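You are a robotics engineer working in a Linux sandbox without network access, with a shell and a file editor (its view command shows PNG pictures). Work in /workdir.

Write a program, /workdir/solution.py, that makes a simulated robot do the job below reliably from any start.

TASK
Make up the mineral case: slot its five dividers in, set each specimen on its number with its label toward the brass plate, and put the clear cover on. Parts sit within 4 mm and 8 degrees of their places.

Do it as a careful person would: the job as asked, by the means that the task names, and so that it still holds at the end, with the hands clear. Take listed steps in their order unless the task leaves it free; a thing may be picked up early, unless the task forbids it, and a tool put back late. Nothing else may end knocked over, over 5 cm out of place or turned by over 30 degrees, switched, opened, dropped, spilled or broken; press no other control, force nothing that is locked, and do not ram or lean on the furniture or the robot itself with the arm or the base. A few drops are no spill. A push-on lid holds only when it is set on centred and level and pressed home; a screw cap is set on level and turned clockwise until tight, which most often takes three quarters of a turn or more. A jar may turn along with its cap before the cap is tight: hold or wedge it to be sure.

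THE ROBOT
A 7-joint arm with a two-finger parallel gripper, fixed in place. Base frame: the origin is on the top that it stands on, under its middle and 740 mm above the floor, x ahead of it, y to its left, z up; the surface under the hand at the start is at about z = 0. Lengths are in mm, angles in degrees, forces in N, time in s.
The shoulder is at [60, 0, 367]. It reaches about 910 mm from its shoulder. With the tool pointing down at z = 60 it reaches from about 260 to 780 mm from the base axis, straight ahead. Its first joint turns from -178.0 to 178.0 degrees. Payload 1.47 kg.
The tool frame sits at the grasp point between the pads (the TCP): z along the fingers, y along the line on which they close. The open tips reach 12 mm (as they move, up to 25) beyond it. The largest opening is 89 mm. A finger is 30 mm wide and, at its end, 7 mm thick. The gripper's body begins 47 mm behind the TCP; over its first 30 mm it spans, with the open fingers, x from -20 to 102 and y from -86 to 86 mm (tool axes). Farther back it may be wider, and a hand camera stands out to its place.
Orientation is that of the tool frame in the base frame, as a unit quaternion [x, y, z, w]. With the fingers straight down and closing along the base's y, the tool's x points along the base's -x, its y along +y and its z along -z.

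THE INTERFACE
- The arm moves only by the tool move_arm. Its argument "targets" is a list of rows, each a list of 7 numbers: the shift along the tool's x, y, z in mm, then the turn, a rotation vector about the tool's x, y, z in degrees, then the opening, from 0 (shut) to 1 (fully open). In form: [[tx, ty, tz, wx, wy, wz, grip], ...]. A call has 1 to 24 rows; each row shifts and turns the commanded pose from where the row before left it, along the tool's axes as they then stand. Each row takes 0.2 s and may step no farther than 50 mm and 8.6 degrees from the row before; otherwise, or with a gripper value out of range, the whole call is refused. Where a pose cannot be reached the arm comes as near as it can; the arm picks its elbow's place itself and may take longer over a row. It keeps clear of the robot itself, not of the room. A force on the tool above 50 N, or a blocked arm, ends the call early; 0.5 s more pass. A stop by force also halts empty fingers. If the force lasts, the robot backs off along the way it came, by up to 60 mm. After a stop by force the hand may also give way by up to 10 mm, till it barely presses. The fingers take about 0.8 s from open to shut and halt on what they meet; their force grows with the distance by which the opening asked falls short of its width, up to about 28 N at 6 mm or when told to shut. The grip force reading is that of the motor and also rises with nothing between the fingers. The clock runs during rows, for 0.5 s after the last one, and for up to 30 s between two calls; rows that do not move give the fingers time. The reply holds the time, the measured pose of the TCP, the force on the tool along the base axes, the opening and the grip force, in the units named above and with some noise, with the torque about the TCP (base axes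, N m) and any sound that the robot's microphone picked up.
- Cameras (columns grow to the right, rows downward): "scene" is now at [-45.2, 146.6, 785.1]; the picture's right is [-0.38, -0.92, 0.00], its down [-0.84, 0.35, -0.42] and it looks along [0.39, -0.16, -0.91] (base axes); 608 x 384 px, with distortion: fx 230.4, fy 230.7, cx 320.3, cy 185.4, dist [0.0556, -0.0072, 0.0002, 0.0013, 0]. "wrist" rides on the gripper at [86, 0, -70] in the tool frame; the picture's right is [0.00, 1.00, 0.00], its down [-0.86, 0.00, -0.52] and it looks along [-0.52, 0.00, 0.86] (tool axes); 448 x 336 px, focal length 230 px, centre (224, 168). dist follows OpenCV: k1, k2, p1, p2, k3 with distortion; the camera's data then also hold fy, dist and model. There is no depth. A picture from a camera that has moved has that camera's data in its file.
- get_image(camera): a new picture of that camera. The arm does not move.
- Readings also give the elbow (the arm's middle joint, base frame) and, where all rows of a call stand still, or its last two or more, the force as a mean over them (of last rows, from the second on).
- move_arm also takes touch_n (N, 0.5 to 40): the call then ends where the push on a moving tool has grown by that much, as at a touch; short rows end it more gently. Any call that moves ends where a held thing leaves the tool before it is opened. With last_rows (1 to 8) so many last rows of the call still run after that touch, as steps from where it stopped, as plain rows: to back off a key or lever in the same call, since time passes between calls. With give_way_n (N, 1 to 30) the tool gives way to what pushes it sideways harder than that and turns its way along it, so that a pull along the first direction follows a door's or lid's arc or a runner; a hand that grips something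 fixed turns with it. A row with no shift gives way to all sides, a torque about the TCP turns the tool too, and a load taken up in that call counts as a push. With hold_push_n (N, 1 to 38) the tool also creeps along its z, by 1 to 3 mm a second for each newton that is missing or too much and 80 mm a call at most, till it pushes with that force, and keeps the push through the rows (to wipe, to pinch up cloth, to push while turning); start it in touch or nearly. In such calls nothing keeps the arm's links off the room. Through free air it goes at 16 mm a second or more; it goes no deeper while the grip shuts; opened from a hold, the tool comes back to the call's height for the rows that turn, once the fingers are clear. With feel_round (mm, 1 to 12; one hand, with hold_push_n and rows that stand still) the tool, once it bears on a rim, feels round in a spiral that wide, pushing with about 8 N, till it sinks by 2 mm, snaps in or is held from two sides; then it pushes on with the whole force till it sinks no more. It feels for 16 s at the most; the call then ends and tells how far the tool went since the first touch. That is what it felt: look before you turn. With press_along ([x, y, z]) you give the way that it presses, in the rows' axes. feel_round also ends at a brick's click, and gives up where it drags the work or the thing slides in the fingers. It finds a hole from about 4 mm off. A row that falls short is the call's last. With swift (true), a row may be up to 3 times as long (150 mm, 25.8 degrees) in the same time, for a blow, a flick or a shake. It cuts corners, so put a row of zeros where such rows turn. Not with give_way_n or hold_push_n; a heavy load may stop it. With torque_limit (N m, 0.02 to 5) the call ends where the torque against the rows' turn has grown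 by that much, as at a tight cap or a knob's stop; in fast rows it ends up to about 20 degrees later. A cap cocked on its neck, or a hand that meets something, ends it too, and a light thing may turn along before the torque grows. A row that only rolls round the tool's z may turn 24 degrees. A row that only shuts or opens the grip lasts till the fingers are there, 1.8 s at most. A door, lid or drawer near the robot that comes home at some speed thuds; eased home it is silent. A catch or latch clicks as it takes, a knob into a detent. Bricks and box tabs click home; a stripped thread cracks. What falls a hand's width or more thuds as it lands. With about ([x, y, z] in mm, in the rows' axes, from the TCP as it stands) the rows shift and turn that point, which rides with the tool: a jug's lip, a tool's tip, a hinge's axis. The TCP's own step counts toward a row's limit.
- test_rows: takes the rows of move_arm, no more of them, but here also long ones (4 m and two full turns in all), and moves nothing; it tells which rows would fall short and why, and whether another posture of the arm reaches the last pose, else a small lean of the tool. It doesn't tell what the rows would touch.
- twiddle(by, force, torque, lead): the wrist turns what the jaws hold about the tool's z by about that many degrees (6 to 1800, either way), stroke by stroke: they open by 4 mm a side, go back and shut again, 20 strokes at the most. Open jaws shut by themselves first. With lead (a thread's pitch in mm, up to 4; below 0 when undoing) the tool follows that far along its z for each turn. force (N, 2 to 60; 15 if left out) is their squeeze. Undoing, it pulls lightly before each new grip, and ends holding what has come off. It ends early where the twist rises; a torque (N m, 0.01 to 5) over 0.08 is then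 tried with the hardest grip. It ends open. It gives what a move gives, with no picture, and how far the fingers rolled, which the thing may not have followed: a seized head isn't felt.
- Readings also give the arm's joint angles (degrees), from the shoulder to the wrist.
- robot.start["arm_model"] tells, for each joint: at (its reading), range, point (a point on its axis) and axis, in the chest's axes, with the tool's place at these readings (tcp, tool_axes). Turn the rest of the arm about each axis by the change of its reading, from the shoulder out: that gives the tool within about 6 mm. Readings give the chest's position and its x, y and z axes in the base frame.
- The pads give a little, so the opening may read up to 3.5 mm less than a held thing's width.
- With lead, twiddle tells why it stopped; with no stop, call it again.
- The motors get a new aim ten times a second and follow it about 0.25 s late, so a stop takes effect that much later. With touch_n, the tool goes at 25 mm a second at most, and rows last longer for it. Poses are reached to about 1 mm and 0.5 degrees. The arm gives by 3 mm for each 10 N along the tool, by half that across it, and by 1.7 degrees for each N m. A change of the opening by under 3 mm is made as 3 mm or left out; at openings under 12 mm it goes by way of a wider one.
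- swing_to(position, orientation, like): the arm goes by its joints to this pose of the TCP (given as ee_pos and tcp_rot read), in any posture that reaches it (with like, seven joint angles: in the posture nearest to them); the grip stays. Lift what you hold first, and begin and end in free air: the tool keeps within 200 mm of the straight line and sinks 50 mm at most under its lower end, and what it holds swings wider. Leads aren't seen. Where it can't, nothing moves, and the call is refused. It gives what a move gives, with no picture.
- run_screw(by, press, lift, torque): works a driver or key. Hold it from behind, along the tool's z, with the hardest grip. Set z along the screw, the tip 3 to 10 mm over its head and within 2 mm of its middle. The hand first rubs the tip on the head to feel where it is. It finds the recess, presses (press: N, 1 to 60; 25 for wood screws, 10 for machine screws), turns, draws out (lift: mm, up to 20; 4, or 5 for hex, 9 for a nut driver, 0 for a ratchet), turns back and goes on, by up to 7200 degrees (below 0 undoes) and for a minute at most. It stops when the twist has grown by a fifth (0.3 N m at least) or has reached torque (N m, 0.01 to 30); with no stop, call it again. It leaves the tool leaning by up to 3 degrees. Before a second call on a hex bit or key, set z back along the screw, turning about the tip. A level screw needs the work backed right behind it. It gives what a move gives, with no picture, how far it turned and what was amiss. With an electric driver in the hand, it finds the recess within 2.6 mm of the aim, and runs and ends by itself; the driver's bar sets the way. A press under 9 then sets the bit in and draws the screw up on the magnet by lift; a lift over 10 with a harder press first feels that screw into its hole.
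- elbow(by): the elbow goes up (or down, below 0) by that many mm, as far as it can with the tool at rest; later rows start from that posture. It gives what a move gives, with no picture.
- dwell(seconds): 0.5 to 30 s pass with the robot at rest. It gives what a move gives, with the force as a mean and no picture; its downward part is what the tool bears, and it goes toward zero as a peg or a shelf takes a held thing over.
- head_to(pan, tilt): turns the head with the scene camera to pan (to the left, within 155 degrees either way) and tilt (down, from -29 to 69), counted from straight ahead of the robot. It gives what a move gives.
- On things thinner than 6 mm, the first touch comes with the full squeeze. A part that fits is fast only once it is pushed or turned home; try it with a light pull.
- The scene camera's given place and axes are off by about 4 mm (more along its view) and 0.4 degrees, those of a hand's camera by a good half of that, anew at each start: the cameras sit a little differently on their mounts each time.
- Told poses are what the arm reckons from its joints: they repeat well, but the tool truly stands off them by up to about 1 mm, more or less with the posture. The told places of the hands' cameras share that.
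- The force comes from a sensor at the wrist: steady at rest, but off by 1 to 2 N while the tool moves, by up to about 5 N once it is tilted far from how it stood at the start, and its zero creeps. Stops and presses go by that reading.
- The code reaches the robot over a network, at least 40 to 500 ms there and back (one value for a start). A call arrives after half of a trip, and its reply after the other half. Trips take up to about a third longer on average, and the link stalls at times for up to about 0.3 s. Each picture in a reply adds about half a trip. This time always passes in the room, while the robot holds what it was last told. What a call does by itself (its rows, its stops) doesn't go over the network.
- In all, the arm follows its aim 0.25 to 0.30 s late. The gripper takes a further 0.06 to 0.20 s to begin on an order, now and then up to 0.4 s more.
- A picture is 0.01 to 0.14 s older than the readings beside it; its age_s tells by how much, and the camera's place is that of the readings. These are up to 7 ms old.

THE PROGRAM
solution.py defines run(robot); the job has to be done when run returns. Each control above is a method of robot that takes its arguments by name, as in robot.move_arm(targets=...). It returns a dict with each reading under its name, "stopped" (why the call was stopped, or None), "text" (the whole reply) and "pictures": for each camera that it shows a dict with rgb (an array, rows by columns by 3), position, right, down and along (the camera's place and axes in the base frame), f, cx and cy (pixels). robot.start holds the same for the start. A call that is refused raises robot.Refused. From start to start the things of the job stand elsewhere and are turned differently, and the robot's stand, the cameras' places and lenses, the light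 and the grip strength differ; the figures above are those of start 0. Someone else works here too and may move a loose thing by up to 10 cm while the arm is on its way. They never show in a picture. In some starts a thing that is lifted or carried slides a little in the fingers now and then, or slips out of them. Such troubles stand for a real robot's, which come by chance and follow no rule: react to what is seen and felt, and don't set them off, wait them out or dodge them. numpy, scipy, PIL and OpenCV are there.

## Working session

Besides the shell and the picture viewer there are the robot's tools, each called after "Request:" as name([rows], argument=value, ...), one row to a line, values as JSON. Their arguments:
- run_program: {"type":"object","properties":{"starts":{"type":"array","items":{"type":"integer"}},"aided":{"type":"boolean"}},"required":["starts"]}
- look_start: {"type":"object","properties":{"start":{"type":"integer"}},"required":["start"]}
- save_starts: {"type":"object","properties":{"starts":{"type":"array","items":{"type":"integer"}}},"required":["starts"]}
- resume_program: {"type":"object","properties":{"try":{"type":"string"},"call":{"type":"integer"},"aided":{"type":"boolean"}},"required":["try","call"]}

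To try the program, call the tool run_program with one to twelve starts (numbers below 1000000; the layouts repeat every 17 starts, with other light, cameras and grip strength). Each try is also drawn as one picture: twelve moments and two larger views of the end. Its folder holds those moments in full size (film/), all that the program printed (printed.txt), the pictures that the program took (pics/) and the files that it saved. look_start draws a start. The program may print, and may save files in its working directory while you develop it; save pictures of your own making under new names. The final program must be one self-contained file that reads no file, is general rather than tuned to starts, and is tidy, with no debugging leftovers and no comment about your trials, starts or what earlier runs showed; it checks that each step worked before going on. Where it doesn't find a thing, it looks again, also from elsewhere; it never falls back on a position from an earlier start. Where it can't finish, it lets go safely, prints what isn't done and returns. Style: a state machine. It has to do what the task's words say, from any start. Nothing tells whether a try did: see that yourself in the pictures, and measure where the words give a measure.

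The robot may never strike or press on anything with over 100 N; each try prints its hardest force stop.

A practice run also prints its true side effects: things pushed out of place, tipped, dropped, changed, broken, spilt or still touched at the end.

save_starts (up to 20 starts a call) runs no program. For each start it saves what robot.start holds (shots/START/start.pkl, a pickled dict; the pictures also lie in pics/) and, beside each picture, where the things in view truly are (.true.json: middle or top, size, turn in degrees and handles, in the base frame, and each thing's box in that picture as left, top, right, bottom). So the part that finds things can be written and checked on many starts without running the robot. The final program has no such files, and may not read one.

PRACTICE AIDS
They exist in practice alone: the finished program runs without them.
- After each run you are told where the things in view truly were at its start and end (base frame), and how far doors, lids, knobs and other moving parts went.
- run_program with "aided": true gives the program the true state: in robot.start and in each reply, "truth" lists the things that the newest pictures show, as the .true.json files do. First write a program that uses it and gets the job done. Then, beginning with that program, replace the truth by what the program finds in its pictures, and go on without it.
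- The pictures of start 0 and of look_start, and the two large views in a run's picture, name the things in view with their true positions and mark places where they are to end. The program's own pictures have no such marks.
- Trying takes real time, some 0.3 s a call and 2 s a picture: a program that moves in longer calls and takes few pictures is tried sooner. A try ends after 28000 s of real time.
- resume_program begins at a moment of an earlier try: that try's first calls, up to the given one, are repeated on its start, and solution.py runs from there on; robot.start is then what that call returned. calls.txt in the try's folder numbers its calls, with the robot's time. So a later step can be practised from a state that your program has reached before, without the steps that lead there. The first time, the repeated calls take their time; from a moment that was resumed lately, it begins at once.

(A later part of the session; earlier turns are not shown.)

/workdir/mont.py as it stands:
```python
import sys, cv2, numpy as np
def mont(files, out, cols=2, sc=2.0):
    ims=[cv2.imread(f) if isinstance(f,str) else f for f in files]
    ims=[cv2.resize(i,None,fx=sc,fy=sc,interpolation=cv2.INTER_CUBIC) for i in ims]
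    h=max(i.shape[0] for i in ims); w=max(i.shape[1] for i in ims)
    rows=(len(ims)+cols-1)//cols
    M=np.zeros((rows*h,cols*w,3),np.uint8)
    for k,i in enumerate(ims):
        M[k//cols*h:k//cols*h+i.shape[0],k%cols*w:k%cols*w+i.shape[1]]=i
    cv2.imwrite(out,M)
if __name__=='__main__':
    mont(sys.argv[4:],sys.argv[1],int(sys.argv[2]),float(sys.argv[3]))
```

View /workdir/view/a.png

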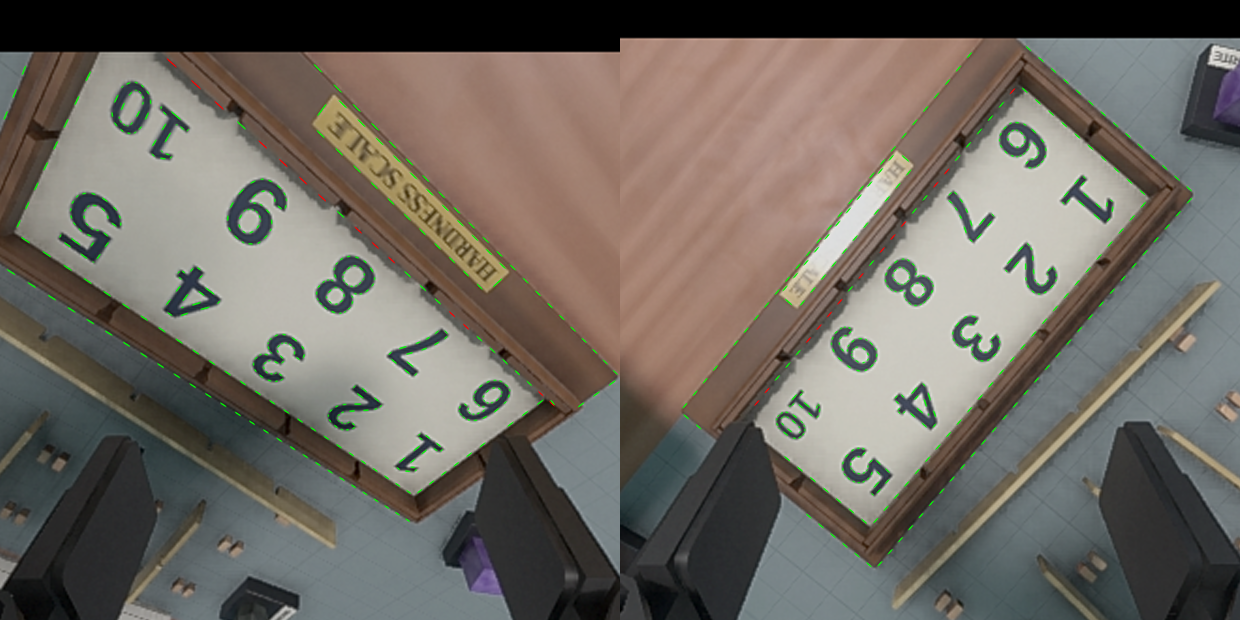

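```bash
cd /workdir && ls && wc -l src/*.py devwrap.py build.py L.py ed.py && cat build.py ed.py && cat src/p_job.py
```

```text
L.py
Q.pkl
build.py
cal.pkl
collect.py
devwrap.py
ed.py
kin_check.py
labels.pkl
mont.py
montage.py
off.py
pics
probe.py
runs
shots
solution.py
src
start0
survey_test.py
t1.py
t10.py
t11.py
t12.py
t13.py
t14.py
t15.py
t16.py
t17.py
t2.py
t3.py
t4.py
t5.py
t6.py
t7.py
t8.py
t9.py
tab.py
view
x.py
   198 src/a_geometry.py
   201 src/b_room.py
   132 src/c_see.py
   139 src/d_fit.py
    32 src/dev.py
   144 src/e_parts.py
   220 src/f_find.py
   200 src/g_plan.py
    63 src/kin.py
    91 src/m_arm.py
   311 src/n_scene.py
   297 src/p_job.py
    59 devwrap.py
    14 build.py
    48 L.py
     4 ed.py
  2153 total
import glob,sys,base64,re
def lib(extra=()):
    return ''.join(open(f).read() for f in sorted(glob.glob('/workdir/src/[a-z]_*.py')))
if __name__=='__main__':
    src=lib(); args=sys.argv[1:]
    if args==['final']:
        src=re.sub(r'(?m)^ *log(_\w+)?\(.*\n','',src)
    else:
        res=[a for a in args if a.endswith('.pkl')]
        src+='\n_RESUME=%r\n'%(base64.b64encode(open(res[0],'rb').read()) if res else None)
        for f in args:
            if f.endswith('.py'): src+='\n\n'+open(f).read()
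    compile(src,'solution','exec')
    open('/workdir/solution.py','w').write(src)
def sub(f,a,b,n=1):
    f='/workdir/'+f; s=open(f).read(); assert s.count(a)>=1,(f,a); open(f,'w').write(s.replace(a,b) if n==0 else s.replace(a,b,n))
def cut(f,a,b,new=''):
    f='/workdir/'+f; s=open(f).read(); i=s.index(a); j=s.index(b,i) if b else len(s); open(f,'w').write(s[:i]+new+s[j:])


# ---------------------------------------------------------------- the job

ORDER = ('short', 'long', 'specimen', 'cover')
ENTRY = {'short': 16.0, 'long': 21.0, 'specimen': 21.5, 'cover': 19.0}      # heights over a seat that are still free
HOME = {'short': 2.0, 'long': 2.0, 'specimen': 7.5, 'cover': 3.0}           # ... and at which a part is in
NUDGES = ((0, 0), (0, 0), (1.2, 0), (-1.2, 0), (0, 1.2), (0, -1.2), (2.3, 0), (-2.3, 0),
          (1.3, 1.3), (-1.3, -1.3), (1.3, -1.3), (-1.3, 1.3), (0, 2.4), (0, -2.4), (3.5, 0), (-3.5, 0))
SWAY = {'short': (0.5, 0.4, 0.5, 0.5, 0.6, 0.4), 'long': (0.5, 0.4, 0.5, 0.5, 0.5, 0.4),
        'specimen': (0.5, 0.5, 0.5, 1.0, 1.0, 1.0), 'cover': (0.5, 0.5, 0.5, 0.5, 0.5, 0.5)}
SLIDE = {'short': (3, 0.4, 3, 0.5, 5, 0.5), 'long': (3, 0.4, 3, 0.5, 4, 0.5),
         'specimen': (3, 0.7, 3, 2, 7, 3), 'cover': (3, 0.7, 3, 1, 5, 4)}
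MOST_SETBACKS = 6


class Job:
    """The state machine: each state is a method that returns the next one."""

    def __init__(self, robot):
        self.arm = Arm(robot)
        self.scene = Scene(self.arm)
        self.room = self.scene.room
        self.part = self.plan = self.hold = self.hint = None
        self.setbacks = 0

    def run(self, state=None):
        state = state or self.survey_room
        while state is not None:
            log('STATE', state.__name__, self.part or '')
            try:
                state = state()
            except Setback as setback:
                log('SETBACK', setback, self.arm.T[:3, 3])
                self.setbacks += 1
                state = self.recover if self.setbacks <= MOST_SETBACKS else None

    def survey_room(self):
        self.scene.measure_room()
        return self.survey_case

    def survey_case(self):
        self.scene.measure_case(self.scene.spot_case(self.scene.overviews))
        log('cal', self.arm.mount[:3, 3], self.scene.case[:3, 3], yaw_of(self.scene.case), '%.4f' % self.scene.scale)
        return self.survey_parts

    def survey_parts(self):
        self.scene.find_parts()
        self.scene.expect_anything(False)
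        return self.feel_table

    def feel_table(self):
        arm, room = self.arm, self.room
        arm.open_to(18)
        for spot in free_spots(room, Part('specimen', None), self.scene.case)[:4]:
            options = []
            for yaw in range(0, 360, 45):
                T = pose(tool_down(yaw), spot + tip_reach(arm.gap) * UP)
                if all_clear(room, [raised(T, 60), raised(T, 12)], arm.gap, 8):
                    best = room.posture([raised(T, 60), T], arm.q)
                    options += [(*best, T)] if best else []
            if options:
                _, q, T = min(options, key=lambda option: option[0])
                if arm.travel(room, q):
                    arm.feel(raised(T, 6), 4) or arm.feel(raised(T, -6), 2.5, 1.0)
                    felt = arm.T[2, 3] - tip_reach(arm.gap)
                    log('felt', felt, 'seen', room.table, arm.force, arm.gap)
                    arm.line(raised(T, 60))
                    if abs(felt - room.table) < 4:
                        self.scene.calibrate(felt)
                        log('cal', self.arm.mount[:3, 3], self.scene.case[:3, 3], yaw_of(self.scene.case), '%.4f' % self.scene.scale)
                        log_parts(self.scene)
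                        break
        return self.choose

    def choose(self):
        scene = self.scene
        log_state(self)
        self.part = None
        if scene.missing():
            return None
        waiting = [part for part in scene.parts if not part.seated]
        if not waiting:
            return self.finish
        kind = min((part.kind for part in waiting), key=ORDER.index)
        waiting = [part for part in waiting if part.kind == kind]
        if kind == 'short':
            slot = min(set(range(4)) - {part.number for part in scene.parts if part.kind == kind and part.seated})
            for part in waiting:
                part.number = slot
        for part in sorted(waiting, key=lambda part: (part.failures, part.number, apart(part.T, scene.seat(part)))):
            plan = make_plan(self.room, part, scene.seat(part), self.arm.q)
            if plan is not None:
                self.part, self.plan = part, plan
                if plan.final:
                    plan.goal = inv(scene.case) @ plan.goal
                log('plan', part, self.plan.grip.name, self.plan.cost, self.plan.final)
                return self.approach
        log('NO PLAN', [(str(part), part.T[:2, 3]) for part in waiting])
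        return None

    def approach(self):
        arm, scene, part = self.arm, self.scene, self.part
        arm.open_to(self.plan.grip.opening)
        if not arm.travel(self.room, self.plan.take.q):
            part.shunned.append(self.plan.grip.name)
            log('no way to the stand-off')
            return self.choose
        picture = arm.picture()
        fit = scene.fit(part, [picture], 2.0)
        log('  standoff', fit.quality, fit.count, fit.move, 'err', err(part, fit.T, True))
        if not fit.good:
            raise Setback('it is gone')
        self.way = [fit.T @ inv(part.T) @ T for T in self.plan.take.poses]
        scene.place(part, fit.T)
        return self.take

    def take(self):
        arm, scene, part, grip = self.arm, self.scene, self.part, self.plan.grip
        before, at, *lift = self.way
        if arm.feel(between(before, at, 0.8), 4) or arm.feel(at, 4):
            log('  touched on the way down', (inv(at) @ arm.T)[:3, 3], arm.force)
            part.shunned.append(grip.name)
            raise Setback('the fingers met something')
        arm.trim(at)
        fit = scene.fit(part, [arm.picture()], 1.0)
        log('  between', fit.quality, fit.count, fit.move, 'err', err(part, fit.T, True))
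        if fit.count >= 6 and fit.quality < 0.25:
            raise Setback('it is not between the fingers')
        arm.open_to(0)
        log('  closed', arm.gap, grip.width, arm.force, (inv(at) @ arm.T)[:3, 3])
        if abs(arm.gap - grip.width) > min(6, grip.width / 2):
            raise Setback('the fingers shut on nothing')
        picture = arm.picture()
        for doubt in (1.0, 4.0):
            fit = scene.fit(part, [picture], doubt)
            log('  on table', fit.quality, fit.count, fit.move, 'err', err(part, fit.T, True))
            if fit.quality > 0.4:
                part.T = fit.T
                break
        self.hold, self.held_gap = inv(part.T) @ arm.T, arm.gap
        del self.room.things[part]
        for T in lift:
            arm.line(T, 10)
        self.check_hold(arm.picture())
        return self.carry

    def holding(self):
        return self.hold is not None and abs(self.arm.gap - self.held_gap) < min(4.0, self.held_gap / 2)

    def check_hold(self, picture):
        """Makes sure that the part is still in the fingers, and notes it if it has slid there."""
        if not self.holding():
            raise Setback('it has left the fingers')
        part, tool = self.part, self.arm.T
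        pinch = tool @ pose(p=(0, 0, tip_reach(self.arm.gap) - 7))
        steady, slid = (Fit(self.scene.shapes[part.kind], tool @ inv(self.hold), [picture], spread[part.kind], pinch,
                            self.scene.hiders(part)) for spread in (SWAY, SLIDE))
        log('  hold', steady.quality, steady.count, steady.move, 'slid', slid.quality, slid.count, slid.move, 'gap', self.arm.gap,
            'err', err(part, tool @ inv(self.hold), True), 'then', err(part, steady.T, True))
        if slid.quality > max(0.4, steady.quality + 0.15):
            self.hold = inv(slid.T) @ tool
            log('  SLID', err(part, slid.T, True))
        self.scene.load = apply(inv(self.hold), part.underside())

    def goal(self):
        """Where the held part is to go."""
        return self.scene.case @ self.plan.goal if self.plan.final else self.plan.goal

    def carry(self):
        arm, scene, part, grip = self.arm, self.scene, self.part, self.plan.grip
        put = (reach_to_set(self.room, part, self.goal(), self.hold, grip, arm.q)
               or reach_to_set(self.room, part, self.goal(), grip.T, grip, arm.q))
        if put is None or not arm.travel(self.room, put.q, scene.load):
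            log('no way to carry', put is None)
            return self.put_aside
        self.hover = put.poses[0][2, 3]
        return self.aim

    def aim(self):
        arm, scene, part = self.arm, self.scene, self.part
        picture = arm.picture()
        self.check_hold(picture)
        in_hand = [] if part.kind == 'cover' else part.boxes(arm.T @ inv(self.hold))
        if self.plan.final and not scene.follow_case(picture, in_hand):
            if not scene.find_case():
                raise Setback('the case is gone')
            return self.carry
        return self.set_down

    def set_down(self):
        arm, scene, part, plan = self.arm, self.scene, self.part, self.plan
        entry = ENTRY[part.kind]
        for attempt, nudge in enumerate(NUDGES):
            T = self.goal() @ upright(*nudge, 0) @ self.hold
            if attempt == 0:
                arm.line(raised(T, arm.T[2, 3] - T[2, 3]))
            met = arm.feel(raised(T, entry), 4)
            if not met:
                arm.trim(raised(T, entry))
                log_picture(self, 'entry')
                arm.feel(raised(T, plan.grip.early if plan.final and plan.grip.early else -2.5), 4, 2.0)
            short = arm.T[2, 3] - T[2, 3]
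            log('  down', nudge, (inv(self.goal()) @ arm.T @ inv(self.hold))[:3, 3], arm.force, arm.torque, arm.gap)
            if not self.holding():
                raise Setback('it has left the fingers')
            if short < HOME[part.kind]:
                return self.let_go
            log_picture(self, 'blocked')
            arm.line(raised(arm.T, max(entry - short, 3) + 12), 10)
            picture = arm.picture()
            self.check_hold(picture)
            if plan.final:
                scene.follow_case(picture, [] if part.kind == 'cover' else part.boxes(arm.T @ inv(self.hold)))
        arm.line(raised(arm.T, self.hover - arm.T[2, 3]))
        log('it will not go in')
        return self.put_aside

    def put_aside(self):
        """Chooses a free place on the bench for the held part, to take it afresh from there."""
        self.part.failures += 1
        if self.part.failures > 2:
            return None
        self.part.shunned.append(self.plan.grip.name)
        spot = next(resting_poses(self.room, self.part, self.hold, self.plan.grip, self.arm.T, self.arm.q), None)
        if spot is None:
            return None
        self.plan.goal, self.plan.final = spot, False
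        return self.carry

    def let_go(self):
        arm, scene, part, plan = self.arm, self.scene, self.part, self.plan
        arm.open_to(plan.grip.release)
        self.hold = scene.load = None
        scene.place(part, self.goal())
        arm.line(raised(arm.T, self.hover - arm.T[2, 3]))
        picture = arm.picture()
        part.seated = plan.final
        if plan.final:
            scene.follow_case(picture)
            if scene.in_seat(part, picture) is False:
                log('NOT IN SEAT')
        else:
            fit = scene.fit(part, [picture], 2.0)
            log('  staged', fit.quality, fit.count, fit.move, 'err', err(part, fit.T, True))
            if not fit.good:
                raise Setback('it does not stand where it was put')
            scene.place(part, fit.T)
        last = all(other.seated for other in scene.parts if other.kind == part.kind)
        return self.review if last and part.kind in ('long', 'specimen') else self.choose

    def review(self):
        scene = self.scene
        for turn in (90, 270):
            picture = scene.look(apply(scene.case, (0, 0, FLOOR)), 230, (25, 12, 38), yaw_of(scene.case) + turn + np.arange(-40, 41, 20))
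            if picture is not None:
                scene.follow_case(picture)
                for part in scene.parts:
                    if part.seated:
                        scene.in_seat(part, picture)
        return self.choose

    def recover(self):
        arm, scene, part = self.arm, self.scene, self.part
        if part is None:
            return None
        if self.holding():
            arm.line(raised(arm.T, max(0, self.room.table + CARRY_HEIGHT - (arm.T @ inv(self.hold))[2, 3])))
            return self.carry
        if self.hold is not None:
            part.shunned.append(self.plan.grip.name)
        self.hold = scene.load = None
        self.hint = arm.T[:3, 3] * (1, 1, 0)
        if arm.gap < self.plan.grip.release:
            arm.open_to(self.plan.grip.release)
        arm.line(backed(arm.T, max(0, self.room.table + 100 - arm.T[2, 3])))
        log_picture(self, 'lost')
        scene.forget(part)
        return self.search

    def search(self):
        scene = self.scene
        scene.expect_anything(True)
        self.arm.open_to(FULL_OPENING)
        found = scene.find_parts(self.hint, 0)
        scene.expect_anything(False)
        log('  found again', found, scene.parts[-1], scene.parts[-1].T[:3, 3], err(scene.parts[-1]))
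        return self.choose

    def finish(self):
        self.scene.look(self.scene.case[:3, 3], 380)
        log('DONE')
        return None


def run(robot):
    Job(robot).run()
```

```bash
cd /workdir && cat src/a_geometry.py src/b_room.py src/e_parts.py
```

```text
from functools import lru_cache

import cv2
import numpy as np
from scipy import ndimage
from scipy.optimize import least_squares, linear_sum_assignment
from scipy.spatial.transform import Rotation

# ---------------------------------------------------------------- geometry


def rot(axis, angle):
    """Rotation matrices about a coordinate axis (0, 1, 2) for angles of any shape."""
    a = np.radians(np.asarray(angle, float))
    i, j = (axis + 1) % 3, (axis + 2) % 3
    m = np.zeros(a.shape + (3, 3))
    m[..., axis, axis] = 1
    m[..., i, i] = m[..., j, j] = np.cos(a)
    m[..., j, i] = np.sin(a)
    m[..., i, j] = -np.sin(a)
    return m


def pose(R=np.eye(3), p=(0, 0, 0)):
    T = np.eye(4)
    T[:3, :3], T[:3, 3] = R, p
    return T


def upright(x, y, z, yaw=0.0):
    return pose(rot(2, yaw), (x, y, z))


def inv(T):
    return np.linalg.inv(T)


def apply(T, points):
    return np.asarray(points, float) @ T[:3, :3].T + T[:3, 3]


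def shifted(T, offset):
    """The pose moved along the base axes."""
    return pose(T[:3, :3], T[:3, 3] + offset)


def raised(T, height):
    return shifted(T, (0, 0, height))


def from_vector(v):
    """The pose for a shift and a rotation vector."""
    return pose(cv2.Rodrigues(np.radians(np.asarray(v[3:6], float)))[0], v[:3])


def turn_of(T):
    return Rotation.from_matrix(T[:3, :3]).as_rotvec(degrees=True)


def between(A, B, share):
    """The pose at this share of the straight way from A to B."""
    step = inv(A) @ B
    return A @ from_vector(share * np.r_[step[:3, 3], turn_of(step)])


def yaw_of(T):
    return np.degrees(np.arctan2(T[1, 0] - T[0, 1], T[0, 0] + T[1, 1]))


def tilt_of(T):
    return np.degrees(np.arccos(np.clip(T[2, 2], -1, 1)))


def apart(A, B):
    """Level distance between two poses."""
    return np.linalg.norm(A[:2, 3] - B[:2, 3])


def wrap(angle, period=360):
    return (np.asarray(angle) + period / 2) % period - period / 2


def unit(v):
    return v / np.linalg.norm(v, axis=-1, keepdims=True)


def tool_down(yaw, lean=0.0):
    """Fingers down, closing along the turned y; a lean tips them towards the camera's side."""
    return rot(2, yaw) @ np.diag([-1.0, 1, -1]) @ rot(1, lean)


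# ---------------------------------------------------------------- the arm

SHOULDER = np.array([60.0, 0, 367])
JOINT_AXES = (2, 1, 2, 1, 2, 1, 2)
LINKS = np.array([[0, 0, 0], [0, 0, 293], [52.5, 0, 0], [-77.5, 0, 342.5], [0, 0, 0], [-76, 0, 97], [0, 0, 149.8]])
LIMITS = np.array([[-175, 175], [-116, 118], [-175, 175], [-3, 181], [-175, 175], [-95, 178], [-175, 175]], float)
FLANGE_TO_TOOL = np.diag([-1.0, -1, 1])
FULL_OPENING = 89.0
CAMERA_IN_TOOL = pose(np.array([[0, -0.8565, -0.5162], [1, 0, 0], [0, -0.5162, 0.8565]]), (86, 0, -70))


def link_frames(q):
    """Axes and origins of the seven joints and of the tool, for rows of joint angles."""
    q = np.atleast_2d(q)
    R, p = np.tile(np.eye(3), (len(q), 1, 1)), np.tile(SHOULDER, (len(q), 1))
    axes, origins = [], []
    for k in range(7):
        R = R @ rot(JOINT_AXES[k], q[:, k])
        axes.append(R)
        origins.append(p)
        p = p + R @ LINKS[k]
    return np.stack(axes + [R @ FLANGE_TO_TOOL], 1), np.stack(origins + [p], 1)


def tool_pose(q):
    R, p = link_frames(q)
    return pose(R[0, 7], p[0, 7])


def postures(T, step=3.0):
    """All postures that reach a tool pose, sampled over the last joint's angle."""
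    q7 = np.arange(-171, 171.1, step)
    R6 = T[:3, :3] @ FLANGE_TO_TOOL @ rot(2, -q7)
    reach = T[:3, 3] - R6 @ (LINKS[5] + LINKS[6]) - SHOULDER
    upper, fore = LINKS[1] + LINKS[2], LINKS[3]
    bend = ((reach ** 2).sum(1) - upper @ upper - fore @ fore) / (2 * np.linalg.norm(upper) * np.linalg.norm(fore))
    q4 = np.degrees(np.arccos(np.clip(bend, -1, 1)) + np.arctan2(upper[0], upper[2]) - np.arctan2(fore[0], fore[2]))
    reach4 = rot(1, -q4) @ upper + fore
    reach6 = np.einsum('nji,nj->ni', R6, reach)
    sin5 = -reach6[:, 1] / reach4[:, 0]
    ok = (np.abs(bend) < 1) & (np.abs(sin5) < 1)
    q7, R6, q4, reach4, reach6, sin5 = (v[ok] for v in (q7, R6, q4, reach4, reach6, sin5))
    found = []
    for q5 in (np.degrees(np.arcsin(sin5)), wrap(180 - np.degrees(np.arcsin(sin5)))):
        q6 = wrap(np.degrees(np.arctan2(reach4[:, 0] * np.cos(np.radians(q5)), reach4[:, 2])
                             - np.arctan2(reach6[:, 0], reach6[:, 2])))
        R3 = R6 @ rot(1, -q6) @ rot(2, -q5) @ rot(1, -q4)
        q1 = np.degrees(np.arctan2(R3[:, 1, 2], R3[:, 0, 2]))
        q2 = np.degrees(np.arccos(np.clip(R3[:, 2, 2], -1, 1)))
        q3 = np.degrees(np.arctan2(R3[:, 2, 1], -R3[:, 2, 0]))
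        found.append(np.stack([q1, q2, q3, q4, q5, q6, q7], 1))
        found.append(np.stack([wrap(q1 + 180), -q2, wrap(q3 + 180), q4, q5, q6, q7], 1))
    q = np.concatenate(found)
    return q[((q > LIMITS[:, 0] + 3) & (q < LIMITS[:, 1] - 3)).all(1)]


def follow(q, T):
    """The postures nearest to the rows of q that reach T, and which of them do."""
    q = np.array(np.atleast_2d(q), float)
    for _ in range(12):
        R, p = link_frames(q)
        turn = Rotation.from_matrix(T[:3, :3] @ R[:, 7].transpose(0, 2, 1)).as_rotvec()
        error = np.hstack([(T[:3, 3] - p[:, 7]) / 300, turn])
        size = np.linalg.norm(error, axis=1, keepdims=True)
        if size.max() < 2e-4:
            break
        axes = np.stack([R[:, k, :, JOINT_AXES[k]] for k in range(7)], 1)
        J = np.concatenate([np.cross(axes, p[:, 7:] - p[:, :7]) / 300, axes], 2)
        error *= np.minimum(1, 0.25 / (size + 1e-9))
        q += np.degrees(J @ np.linalg.solve(J.transpose(0, 2, 1) @ J + 1e-3 * np.eye(6), error[..., None]))[..., 0]
    return q, size[:, 0] < 2e-3


def strain(q):
    """How awkward postures are: near a joint's end, stretched out, or with the elbow off to a side."""
    room = np.minimum(q - LIMITS[:, 0], LIMITS[:, 1] - q)
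    cost = (np.maximum(0, 14 - room) ** 2).sum(1) / 40 + np.maximum(0, 55 - q[:, 3]) ** 2 / 150
    cost += np.maximum(0, q[:, 3] - 162) / 8 + np.maximum(0, -q[:, 5] - 10) / 10
    return cost + (q[:, 2] / 60) ** 2 + (q[:, 4] / 70) ** 2 + np.maximum(0, -q[:, 1] - 25) / 10


def tip_reach(gap):
    """How far the fingertips stand beyond the TCP at an opening."""
    return float(np.interp(gap, (0, 18, 30, 45, 67, 89), (24.2, 25, 24.8, 23.4, 19.2, 12)))


@lru_cache(None)
def hand_spheres(gap):
    """The hand as rows of x, y, z, radius in the tool frame."""
    half, tip = gap / 2, tip_reach(gap)
    finger = [(x, half + y, tip - 2, 2) for x in np.linspace(-13, 13, 7) for y in (2, 5)]
    finger += [(x, half + 3.5, tip - 8.5, 3.5) for x in (-11.5, -4, 4, 11.5)]
    finger += [(x, half + 7, tip - back, 7) for x in (-8, 8) for back in (19, 31, 43)]
    finger += [(0, half + 9, tip - 54, 14), (0, min(half + 40, 72), tip - 68, 12), (0, 26, -74, 30), (0, 20, -110, 36)]
    finger = np.array(finger, float)
    rest = [(0, 0, -155, 40), (-38, 0, -106, 24), (97, 0, -84, 24), (60, 0, -110, 14)]
    return np.vstack([finger, finger * (1, -1, 1, 1), rest])


# Rows of link, x, y, z, radius; those from ARM_NEAR_HAND on can meet the robot's own column.
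ARM_SPHERES = np.array([
    (1, 0, 0, 130, 58), (1, 0, 0, 220, 58), (3, 0, 35, 0, 60), (3, 0, -35, 0, 60), (3, -65, 0, 80, 58),
    (3, -77, 0, 165, 52), (4, 0, 35, -90, 46), (4, 0, -35, -90, 46), (5, 0, 40, 0, 45), (5, 0, -40, 0, 45),
    (5, 0, 0, 0, 45), (5, -76, 0, 0, 46), (5, -76, 0, 50, 44)], float)
ARM_NEAR_HAND = 5
# A point of the wrist (link 4), a point of the shoulder's housing (link 1) and how far apart they must stay.
WRIST_TO_SHOULDER = (((-16, -4, -22), (14, 90, -21), 126), ((-9, -26, 16), (31, -20, -61), 117))


# ---------------------------------------------------------------- keeping clear of things

OWN_MARGIN = 17.0       # what the arm keeps from the robot's own stand
ROOM_MARGIN = 12.0      # ... and from the walls and the leaflet
WALL_SIDE, WALL_BACK, BENCH_FRONT = 600.0, 378.0, -420.0    # from the middle of the mat
LEAFLET_FOOT, LEAFLET_SLOPE, LEAFLET_RATIO = 178.0, 54.5, 0.78


class Box:
    def __init__(self, T, low, high):
        low, high = np.asarray(low, float), np.asarray(high, float)
        self.T, self.half = T @ pose(p=(low + high) / 2), (high - low) / 2
        extent = np.abs(self.T[:3, :3]) @ self.half
        self.low, self.high = self.T[:3, 3] - extent, self.T[:3, 3] + extent

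    def distance(self, points):
        d = np.abs((points - self.T[:3, 3]) @ self.T[:3, :3]) - self.half
        return np.linalg.norm(np.maximum(d, 0), axis=-1) + np.minimum(d.max(-1), 0)

    def hides(self, eye, points):
        """Which points lie behind the box as seen from the eye."""
        back = inv(self.T)
        start = apply(back, eye)
        ray = apply(back, points) - start
        ray = np.where(np.abs(ray) < 1e-6, 1e-6, ray)
        a, b = (-self.half - start) / ray, (self.half - start) / ray
        enter, leave = np.minimum(a, b).max(-1), np.maximum(a, b).min(-1)
        return (enter < leave) & (enter < 1) & (leave > 0)


PLATE = Box(np.eye(4), (-135, -135, 70), (135, 195, 100))
COLUMN = Box(np.eye(4), (10, -55, 100), (110, 55, 420))


def post_distance(points, x, y, top, radius):
    above = np.maximum(points[..., 2] - top, 0)
    return np.sqrt((points[..., 0] - x) ** 2 + (points[..., 1] - y) ** 2 + above ** 2) - radius


def stand_distance(points):
    return np.minimum(PLATE.distance(points), post_distance(points, SHOULDER[0], 0, SHOULDER[2], 50))


def pole_distance(points):
    return post_distance(points, -100, 160, 850, 32)


class Room:
    """The bench with its walls and leaflet, and the loose things on it as lists of boxes by name.

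    slack is extra room left to the walls and the leaflet while their places are known only roughly.
    """

    def __init__(self, bench):
        self.bench, self.slack, self.things = bench, 60.0, {}
        self.stands = []        # where dividers were found, each between its low pegs
        self.set_leaflet(bench @ upright(0, LEAFLET_FOOT, 0), 420)

    @property
    def table(self):
        return self.bench[2, 3]

    def set_leaflet(self, foot, width):
        board = foot @ pose(rot(0, LEAFLET_SLOPE))
        self.leaflet = Box(board, (-width / 2, 0, -200), (width / 2, LEAFLET_RATIO * width, 0))

    def fixed_distance(self, points):
        local = apply(inv(self.bench), points)
        walls = np.minimum(WALL_SIDE - np.abs(local[..., 0]), WALL_BACK - local[..., 1])
        return np.minimum(walls, self.leaflet.distance(points)) - self.slack

    def on_bench(self, points, inset=0.0):
        """Which points lie over the open top of the bench."""
        level = np.concatenate([points[..., :2], np.full(points.shape[:-1] + (1,), self.table + 5)], -1)
        return ((self.fixed_distance(level) + self.slack > inset) & (np.hypot(points[..., 0], points[..., 1]) > 115)
                & (apply(inv(self.bench), points)[..., 1] > BENCH_FRONT + inset))

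    def things_distance(self, points, ignore=()):
        """Distance to the nearest loose thing or the table, exact up to 40 mm."""
        nearest = points[..., 2] - self.table
        low = nearest < 125
        close = points[low]
        if len(close):
            best, first, last = nearest[low], close.min(0) - 40, close.max(0) + 40
            for name, boxes in self.things.items():
                for box in () if name in ignore else boxes:
                    if (box.low < last).all() and (box.high > first).all():
                        best = np.minimum(best, box.distance(close))
            nearest[low] = best
        return nearest

    def hand_clearance(self, R, p, gap, margin, ignore=(), load=None):
        """Room to spare around the hand and its load at tool poses; margin is asked from loose things."""
        spheres = hand_spheres(round(gap * 2) / 2)
        points = np.einsum('nij,mj->nmi', R, spheres[:, :3]) + p[:, None]
        spare = np.minimum(np.minimum(stand_distance(points), pole_distance(points)) - OWN_MARGIN,
                           self.fixed_distance(points) - ROOM_MARGIN)
        spare = (np.minimum(spare, self.things_distance(points, ignore) - margin) - spheres[:, 3]).min(1)
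        if load is not None:
            points = np.einsum('nij,mj->nmi', R, load) + p[:, None]
            loose = self.things_distance(points, ignore)
            hard = np.minimum(stand_distance(points), self.fixed_distance(points))
            spare = np.minimum(spare, np.minimum(loose - margin, hard - min(margin, 3)).min(1))
        return spare

    def clearance_at(self, T, gap, margin, ignore=(), load=None):
        return self.hand_clearance(T[None, :3, :3], T[None, :3, 3], gap, margin, ignore, load)[0]

    def arm_clearance(self, q):
        R, p = link_frames(q)
        link = ARM_SPHERES[:, 0].astype(int)
        points = np.einsum('nmij,mj->nmi', R[:, link], ARM_SPHERES[:, 1:4]) + p[:, link]
        spare = np.minimum(self.fixed_distance(points) - ROOM_MARGIN, points[..., 2] - self.table - 80)
        spare = np.minimum(spare, pole_distance(points) - OWN_MARGIN)
        near = points[:, ARM_NEAR_HAND:]
        spare[:, ARM_NEAR_HAND:] = np.minimum(spare[:, ARM_NEAR_HAND:], stand_distance(near) - OWN_MARGIN)
        spare = (spare - ARM_SPHERES[:, 4]).min(1)
        for wrist, housing, least in WRIST_TO_SHOULDER:
            spare = np.minimum(spare, np.linalg.norm(p[:, 4] + R[:, 4] @ wrist - p[:, 1] - R[:, 1] @ housing, axis=1) - least)
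        return spare

    def hidden(self, eye, points):
        return PLATE.hides(eye, points) | COLUMN.hides(eye, points) | self.leaflet.hides(eye, points)

    def posture(self, poses, near=None):
        """The easiest posture for the first pose from which the others are reached too: (cost, angles) or None."""
        q = postures(poses[0])
        if not len(q):
            return None
        cost = strain(q) + (0 if near is None else np.abs(q - near).sum(1) / 250)
        best = np.argsort(cost)[:90]
        q, cost = q[best], cost[best]
        spare = self.arm_clearance(q)
        q, cost, spare = q[spare > 0], cost[spare > 0], spare[spare > 0]
        if not len(q):
            return None
        now = q
        for T in poses[1:]:
            now, reached = follow(now, T)
            reached &= ((now > LIMITS[:, 0] + 2) & (now < LIMITS[:, 1] - 2)).all(1)
            spare = np.minimum(spare, np.where(reached, self.arm_clearance(now), -1))
            cost = np.maximum(cost, strain(now))
        cost = np.where(spare > 0, cost + np.maximum(0, 20 - spare) / 8, np.inf)
        best = np.argmin(cost)
        return (cost[best], q[best]) if np.isfinite(cost[best]) else None

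    def way_is_clear(self, way, gap, load):
        """Whether the straight legs in the joints between these postures are free and keep a load upright.

        Only near the two ends may the arm be as close to things as it is there.
        """
        legs = [np.linspace(a, b, int(np.abs(b - a).max() / 2.0) + 3) for a, b in zip(way, way[1:])]
        q = np.concatenate(legs)
        R, p = (frames[:, 7] for frames in link_frames(q))
        if load is not None and (R[:, 2] @ R[[0, -1], 2].T).max(1).min() < np.cos(np.radians(12)):
            return False
        for leg in np.split(p, np.cumsum([len(leg) for leg in legs])[:-1]):
            astray = np.linalg.norm(leg - np.linspace(leg[0], leg[-1], len(leg)), axis=1).max()
            if astray > 150 or leg[:, 2].min() < min(leg[0, 2], leg[-1, 2]) - 35:
                return False
        travel = np.r_[0, np.cumsum(np.linalg.norm(np.diff(p, axis=0), axis=1))]

        def enough(spare, wanted):
            leaving = min(spare[0], wanted) - 1.5 + travel / 8
            arriving = min(spare[-1], wanted) - 1.5 + (travel[-1] - travel) / 8
            return (spare >= np.minimum(np.minimum(leaving, arriving), wanted)).all()

        return enough(self.arm_clearance(q), 10) and enough(self.hand_clearance(R, p, gap, 8, load=load), 6)

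    def route(self, start, goal, gap, load=None, variant=0):
        """Postures to pass on the way from start to goal, the goal included; None if no way is found."""
        A, B = tool_pose(start), tool_pose(goal)
        if self.clearance_at(B, gap, 0, load=load) < 0:
            return None
        if variant == 0 and self.way_is_clear([start, goal], gap, load):
            return [goal]
        rng = np.random.default_rng(variant)
        patterns = ((0.5,), (0.0,), (1.0,), (0.3, 0.7), (0.0, 1.0), (0.0, 0.5, 1.0), (0.2, 0.4, 0.6, 0.8))
        for trial in range(420):
            spread, way = 20 + 0.7 * trial, [start]
            for share in patterns[trial % len(patterns)]:
                q = start + share * (goal - start)
                T = tool_pose(q)
                if load is not None:
                    up = T[:3, :3] @ (A[2, :3] + share * (B[2, :3] - A[2, :3]))
                    T[:3, :3] = Rotation.align_vectors([(0, 0, 1)], [up])[0].as_matrix() @ T[:3, :3]
                place = A[:3, 3] + share * (B[:3, 3] - A[:3, 3])
                to_middle = apply(self.bench, (0, -40, 0))[:2] - place[:2]
                outward = unit(place[:2] - SHOULDER[:2]) * max(0, 340 - np.linalg.norm(place[:2] - SHOULDER[:2]))
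                pull = rng.random() * np.clip(outward + 0.5 * rng.random() * to_middle, -2 * spread, 2 * spread)
                T[:3, 3] = place + np.r_[pull + rng.normal(0, spread / 4, 2), rng.random() * spread]
                q, reached = follow(q + rng.normal(0, spread / 12, 7), T)
                if not reached[0] or (q < LIMITS[:, 0] + 3).any() or (q > LIMITS[:, 1] - 3).any():
                    break
                way.append(q[0])
            else:
                if self.way_is_clear(way + [goal], gap, load):
                    return way[1:] + [goal]
        return None


# ---------------------------------------------------------------- the parts (each frame lies under the part's middle)

PITCH, FLOOR, WALL_TOP = 48.0, 6.0, 19.0
WELL, WALLS, PLINTH = (-118.3, -46.4, 118.3, 46.4), (-127.8, -55.8, 127.8, 55.8), (-136.2, -76.2, 136.2, 64.2)
WALL_CHAMFER, BRASS_PLATE = 2.8, (-50.0, -73.8, 50.0, -61.6)
DIGITS = np.array([(-96.08, 22.56), (-48.27, 23.16), (0.73, 23.81), (48.84, 23.38), (95.40, 23.98),
                   (-96.72, -24.09), (-47.92, -20.81), (-0.40, -23.91), (47.85, -23.55), (96.55, -24.51)])
DIVIDER_HEIGHT, DIVIDER_HALF = 18.0, 1.5
HALF_LENGTH = {'short': 49.7, 'long': 121.7}
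BASE_HALF, BASE_HEIGHT, CRYSTAL_Y = 21.25, 10.8, 5.0
LABEL, LABEL_Y = (-20.1, -20.4, 20.1, -10.4), -15.4
COVER, COVER_TOP, KNOB_RADIUS, KNOB_TOP = (-131.5, -59.5, 131.5, 59.5), 43.5, 10.7, 66.0

# Each mineral's name, the colour of its crystal against the label's paper (log of red/green, green/blue and
# brightness) and the ink on its label in three bands from left to right.
MINERALS = (
    ('talc', (-0.03, 0.03, -0.1), '13686410000374137522574585443246545530'
     '00385111111485115866852583101385000100' '14695111124697432699522584111267434530'),
    ('gypsum', (0.06, 0.12, -0.1), '13321002333202321321123332233322333320'
     '02552036325425843764555565662567988961' '02442013433234344555545543442345633641'),
    ('calcite', (0.33, 0.5, -0.3), '02331002333231133443223332331231243320'
     '02473048312268874951277123771671495320' '13442014544226632542235553454564464320'),
    ('fluorite', (0.19, -0.55, -0.5), '01221121123332333223332312222122123210'
     '36861386468326747985379967656365266420' '02431244445324435545554555434444333320'),
    ('apatite', (-0.79, 0.0, -0.6), '03441023113332112422422411321331244331'
     '15564016887478565788724833831761496420' '15531012673266564477446755644664465431'),
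    ('feldspar', (0.26, 0.03, -0.2), '01221121123333333343233333222322332221'
     '27762386479657845877977879877998797851' '02321244455555645777667767765564455531'),
    ('quartz', (0.04, 0.03, -0.5), '01200001478312332121122221221121122220'
     '04731037636879458588885887951473267420' '24783126757667237438952786874685446851'),
    ('topaz', (0.11, 0.74, -0.35), '14555200026412565553463113532365675431'
     '26666200038526831277796575786851256310' '15665201468755765664586575368521356851'),
    ('corundum', (0.77, -0.16, -0.8), '01100111111111111111111122211121111110'
     '37841543474467777755788887458846899983' '13310233222323333323444344443422343231'),
    ('diamond', (-0.08, 0.03, -1.0), '02211210122212221122222212211212222210'
     '03646562264577668758988884377868874650' '12312331144433335434434434433422343310'),
)

# Each crystal's height, the height up to which its sides stand upright, and the ways to pinch it:
# the turn of the closing line from the specimen's y, the width there, and how much less steady that grip is.
CRYSTALS = (
    (37, 20, ((0, 23.5, 0.5), (90, 26, 0.5))),
    (37, 26, ((0, 14.5, 0), (90, 24, 6))),
    (34, 26, ((0, 20.5, 0), (90, 24, 6))),
    (34, 26, ((0, 22, 0), (90, 22, 0))),
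    (37, 26, ((90, 21, 0), (30, 21, 0.3), (150, 21, 0.3))),
    (37, 26, ((0, 19, 0), (90, 24, 0))),
    (39, 23, ((90, 18, 0), (30, 18, 0.3), (150, 18, 0.3))),
    (38, 23, ((0, 17.5, 0), (90, 22, 2))),
    (36, 23, ((90, 21.5, 0), (30, 21.5, 0.3), (150, 21.5, 0.3))),
    (34, 19, ((0, 23, 0.5), (90, 28, 0.5))),
)


def slab(outline, bottom, top):
    return (*outline[:2], bottom), (*outline[2:], top)


def wall_slabs(inset=0.0):
    (x0, y0, x1, y1), (left, front, right, back) = WALLS, WELL
    walls = np.array([(x0, y0, x1, front), (x0, back, x1, y1), (x0, y0, left, y1), (right, y0, x1, y1)])
    return [slab(wall, FLOOR, WALL_TOP - 2 * inset) for wall in walls + inset * np.array([1, 1, -1, -1])]


def make_shapes(scale):
    """The edge models of all kinds of part."""
    square = oblong(-BASE_HALF, -BASE_HALF, BASE_HALF, BASE_HALF)
    specimen = prism_edges(square, 0, BASE_HEIGHT, DARKER, BRIGHTER) + patch_edges(oblong(*LABEL), BASE_HEIGHT, BRIGHTER)
    shapes = {'specimen': Shape(specimen, [slab((-10, -4, 10, 14), BASE_HEIGHT, 34)], 6, scale)}
    shapes['label'] = Shape(patch_edges(oblong(*LABEL), BASE_HEIGHT, BRIGHTER), shapes['specimen'].solids, 5, scale)
    t, top = DIVIDER_HALF + 0.08, DIVIDER_HEIGHT - 0.2
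    for kind, half in HALF_LENGTH.items():
        edges = prism_edges(oblong(-half, -t, half, t), 0, top, EITHER, BRIGHTER)
        if kind == 'short':
            edges += patch_edges(oblong(-2.6, -t, 2.6, t), top, DARKER)[1::2]
        shapes[kind] = Shape(edges, (), 9, scale)
    knob = [edge for k, edge in enumerate(prism_edges(circle(KNOB_RADIUS), COVER_TOP, KNOB_TOP, EITHER, EITHER)) if k % 3 == 0]
    shapes['cover'] = Shape(patch_edges(oblong(*COVER), COVER_TOP, EITHER) + knob, (), 14, scale, contrast=0.025)
    shapes['case'] = case_shape(scale)
    return shapes


def case_shape(scale, digits=(), dividers=()):
    """The case's edge model, with outlines of digits on its floor and the tops of the dividers that are in."""
    edges = prism_edges(oblong(*PLINTH), 0, FLOOR - 0.5, EITHER, UNSEEN)
    edges += prism_edges(oblong(*WELL)[::-1], FLOOR, WALL_TOP - WALL_CHAMFER, DARKER, UNSEEN)
    edges += patch_edges(oblong(*BRASS_PLATE), FLOOR + 0.4, EITHER)
    for outline in digits:
        edges += patch_edges(outline, FLOOR, DARKER)
    for part in dividers:
        half = HALF_LENGTH[part.kind]
        top = np.c_[oblong(-half, -DIVIDER_HALF, half, DIVIDER_HALF), np.zeros(4)]
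        top = apply(seat_in_case(part.kind, part.number, 1.0), top)[:, :2]
        edges += patch_edges(top, FLOOR + DIVIDER_HEIGHT, BRIGHTER)[::2]
    return Shape(edges, wall_slabs(1.2), 9, scale)


class Part:
    """A loose part: where it stands, where it belongs (its seat's number) and how far it has got."""

    def __init__(self, kind, T):
        self.kind, self.T = kind, T
        self.number = 0 if kind in ('long', 'cover') else None
        self.pictures = []      # close views of it where it stands now
        self.seated = False
        self.failures = 0
        self.shunned = []

    def __str__(self):
        if self.kind == 'specimen':
            return 'a specimen' if self.number is None else f'specimen {self.number + 1} ({MINERALS[self.number][0]})'
        return 'the cover' if self.kind == 'cover' else f'a {self.kind} divider'

    def slabs(self):
        """The part's bulk as boxes (low, high) in its own frame; the first is the one that it stands on."""
        if self.kind == 'specimen':
            top = 39 if self.number is None else CRYSTALS[self.number][0]
            return [slab((-BASE_HALF, -BASE_HALF, BASE_HALF, BASE_HALF), 0, BASE_HEIGHT),
                    slab((-13.5, CRYSTAL_Y - 11, 13.5, CRYSTAL_Y + 11), BASE_HEIGHT, top)]
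        if self.kind == 'cover':
            return [slab(COVER, 0, COVER_TOP), slab((-11, -11, 11, 11), COVER_TOP, KNOB_TOP)]
        half = HALF_LENGTH[self.kind]
        return [slab((-half, -DIVIDER_HALF, half, DIVIDER_HALF), 0, DIVIDER_HEIGHT)]

    def boxes(self, T=None):
        return [Box(self.T if T is None else T, *bulk) for bulk in self.slabs()]

    def underside(self):
        """Points along the rim of the part's underside, in its own frame."""
        low, high = self.slabs()[0]
        sides = sides_of(np.array(oblong(*low[:2], *high[:2])))
        points = np.vstack([np.linspace(a, b, int(np.linalg.norm(b - a) / 22) + 1, endpoint=False) for a, b in sides])
        return np.c_[points, np.zeros(len(points))]


def seat_in_case(kind, number, scale):
    """Where a part belongs, in the case's frame."""
    if kind == 'short':
        return upright((number - 1.5) * PITCH * scale, 0, FLOOR, 90)
    if kind == 'specimen':
        return upright((number % 5 - 2) * PITCH * scale, (0.5 - number // 5) * PITCH * scale, FLOOR)
    return upright(0, 0, FLOOR)
```

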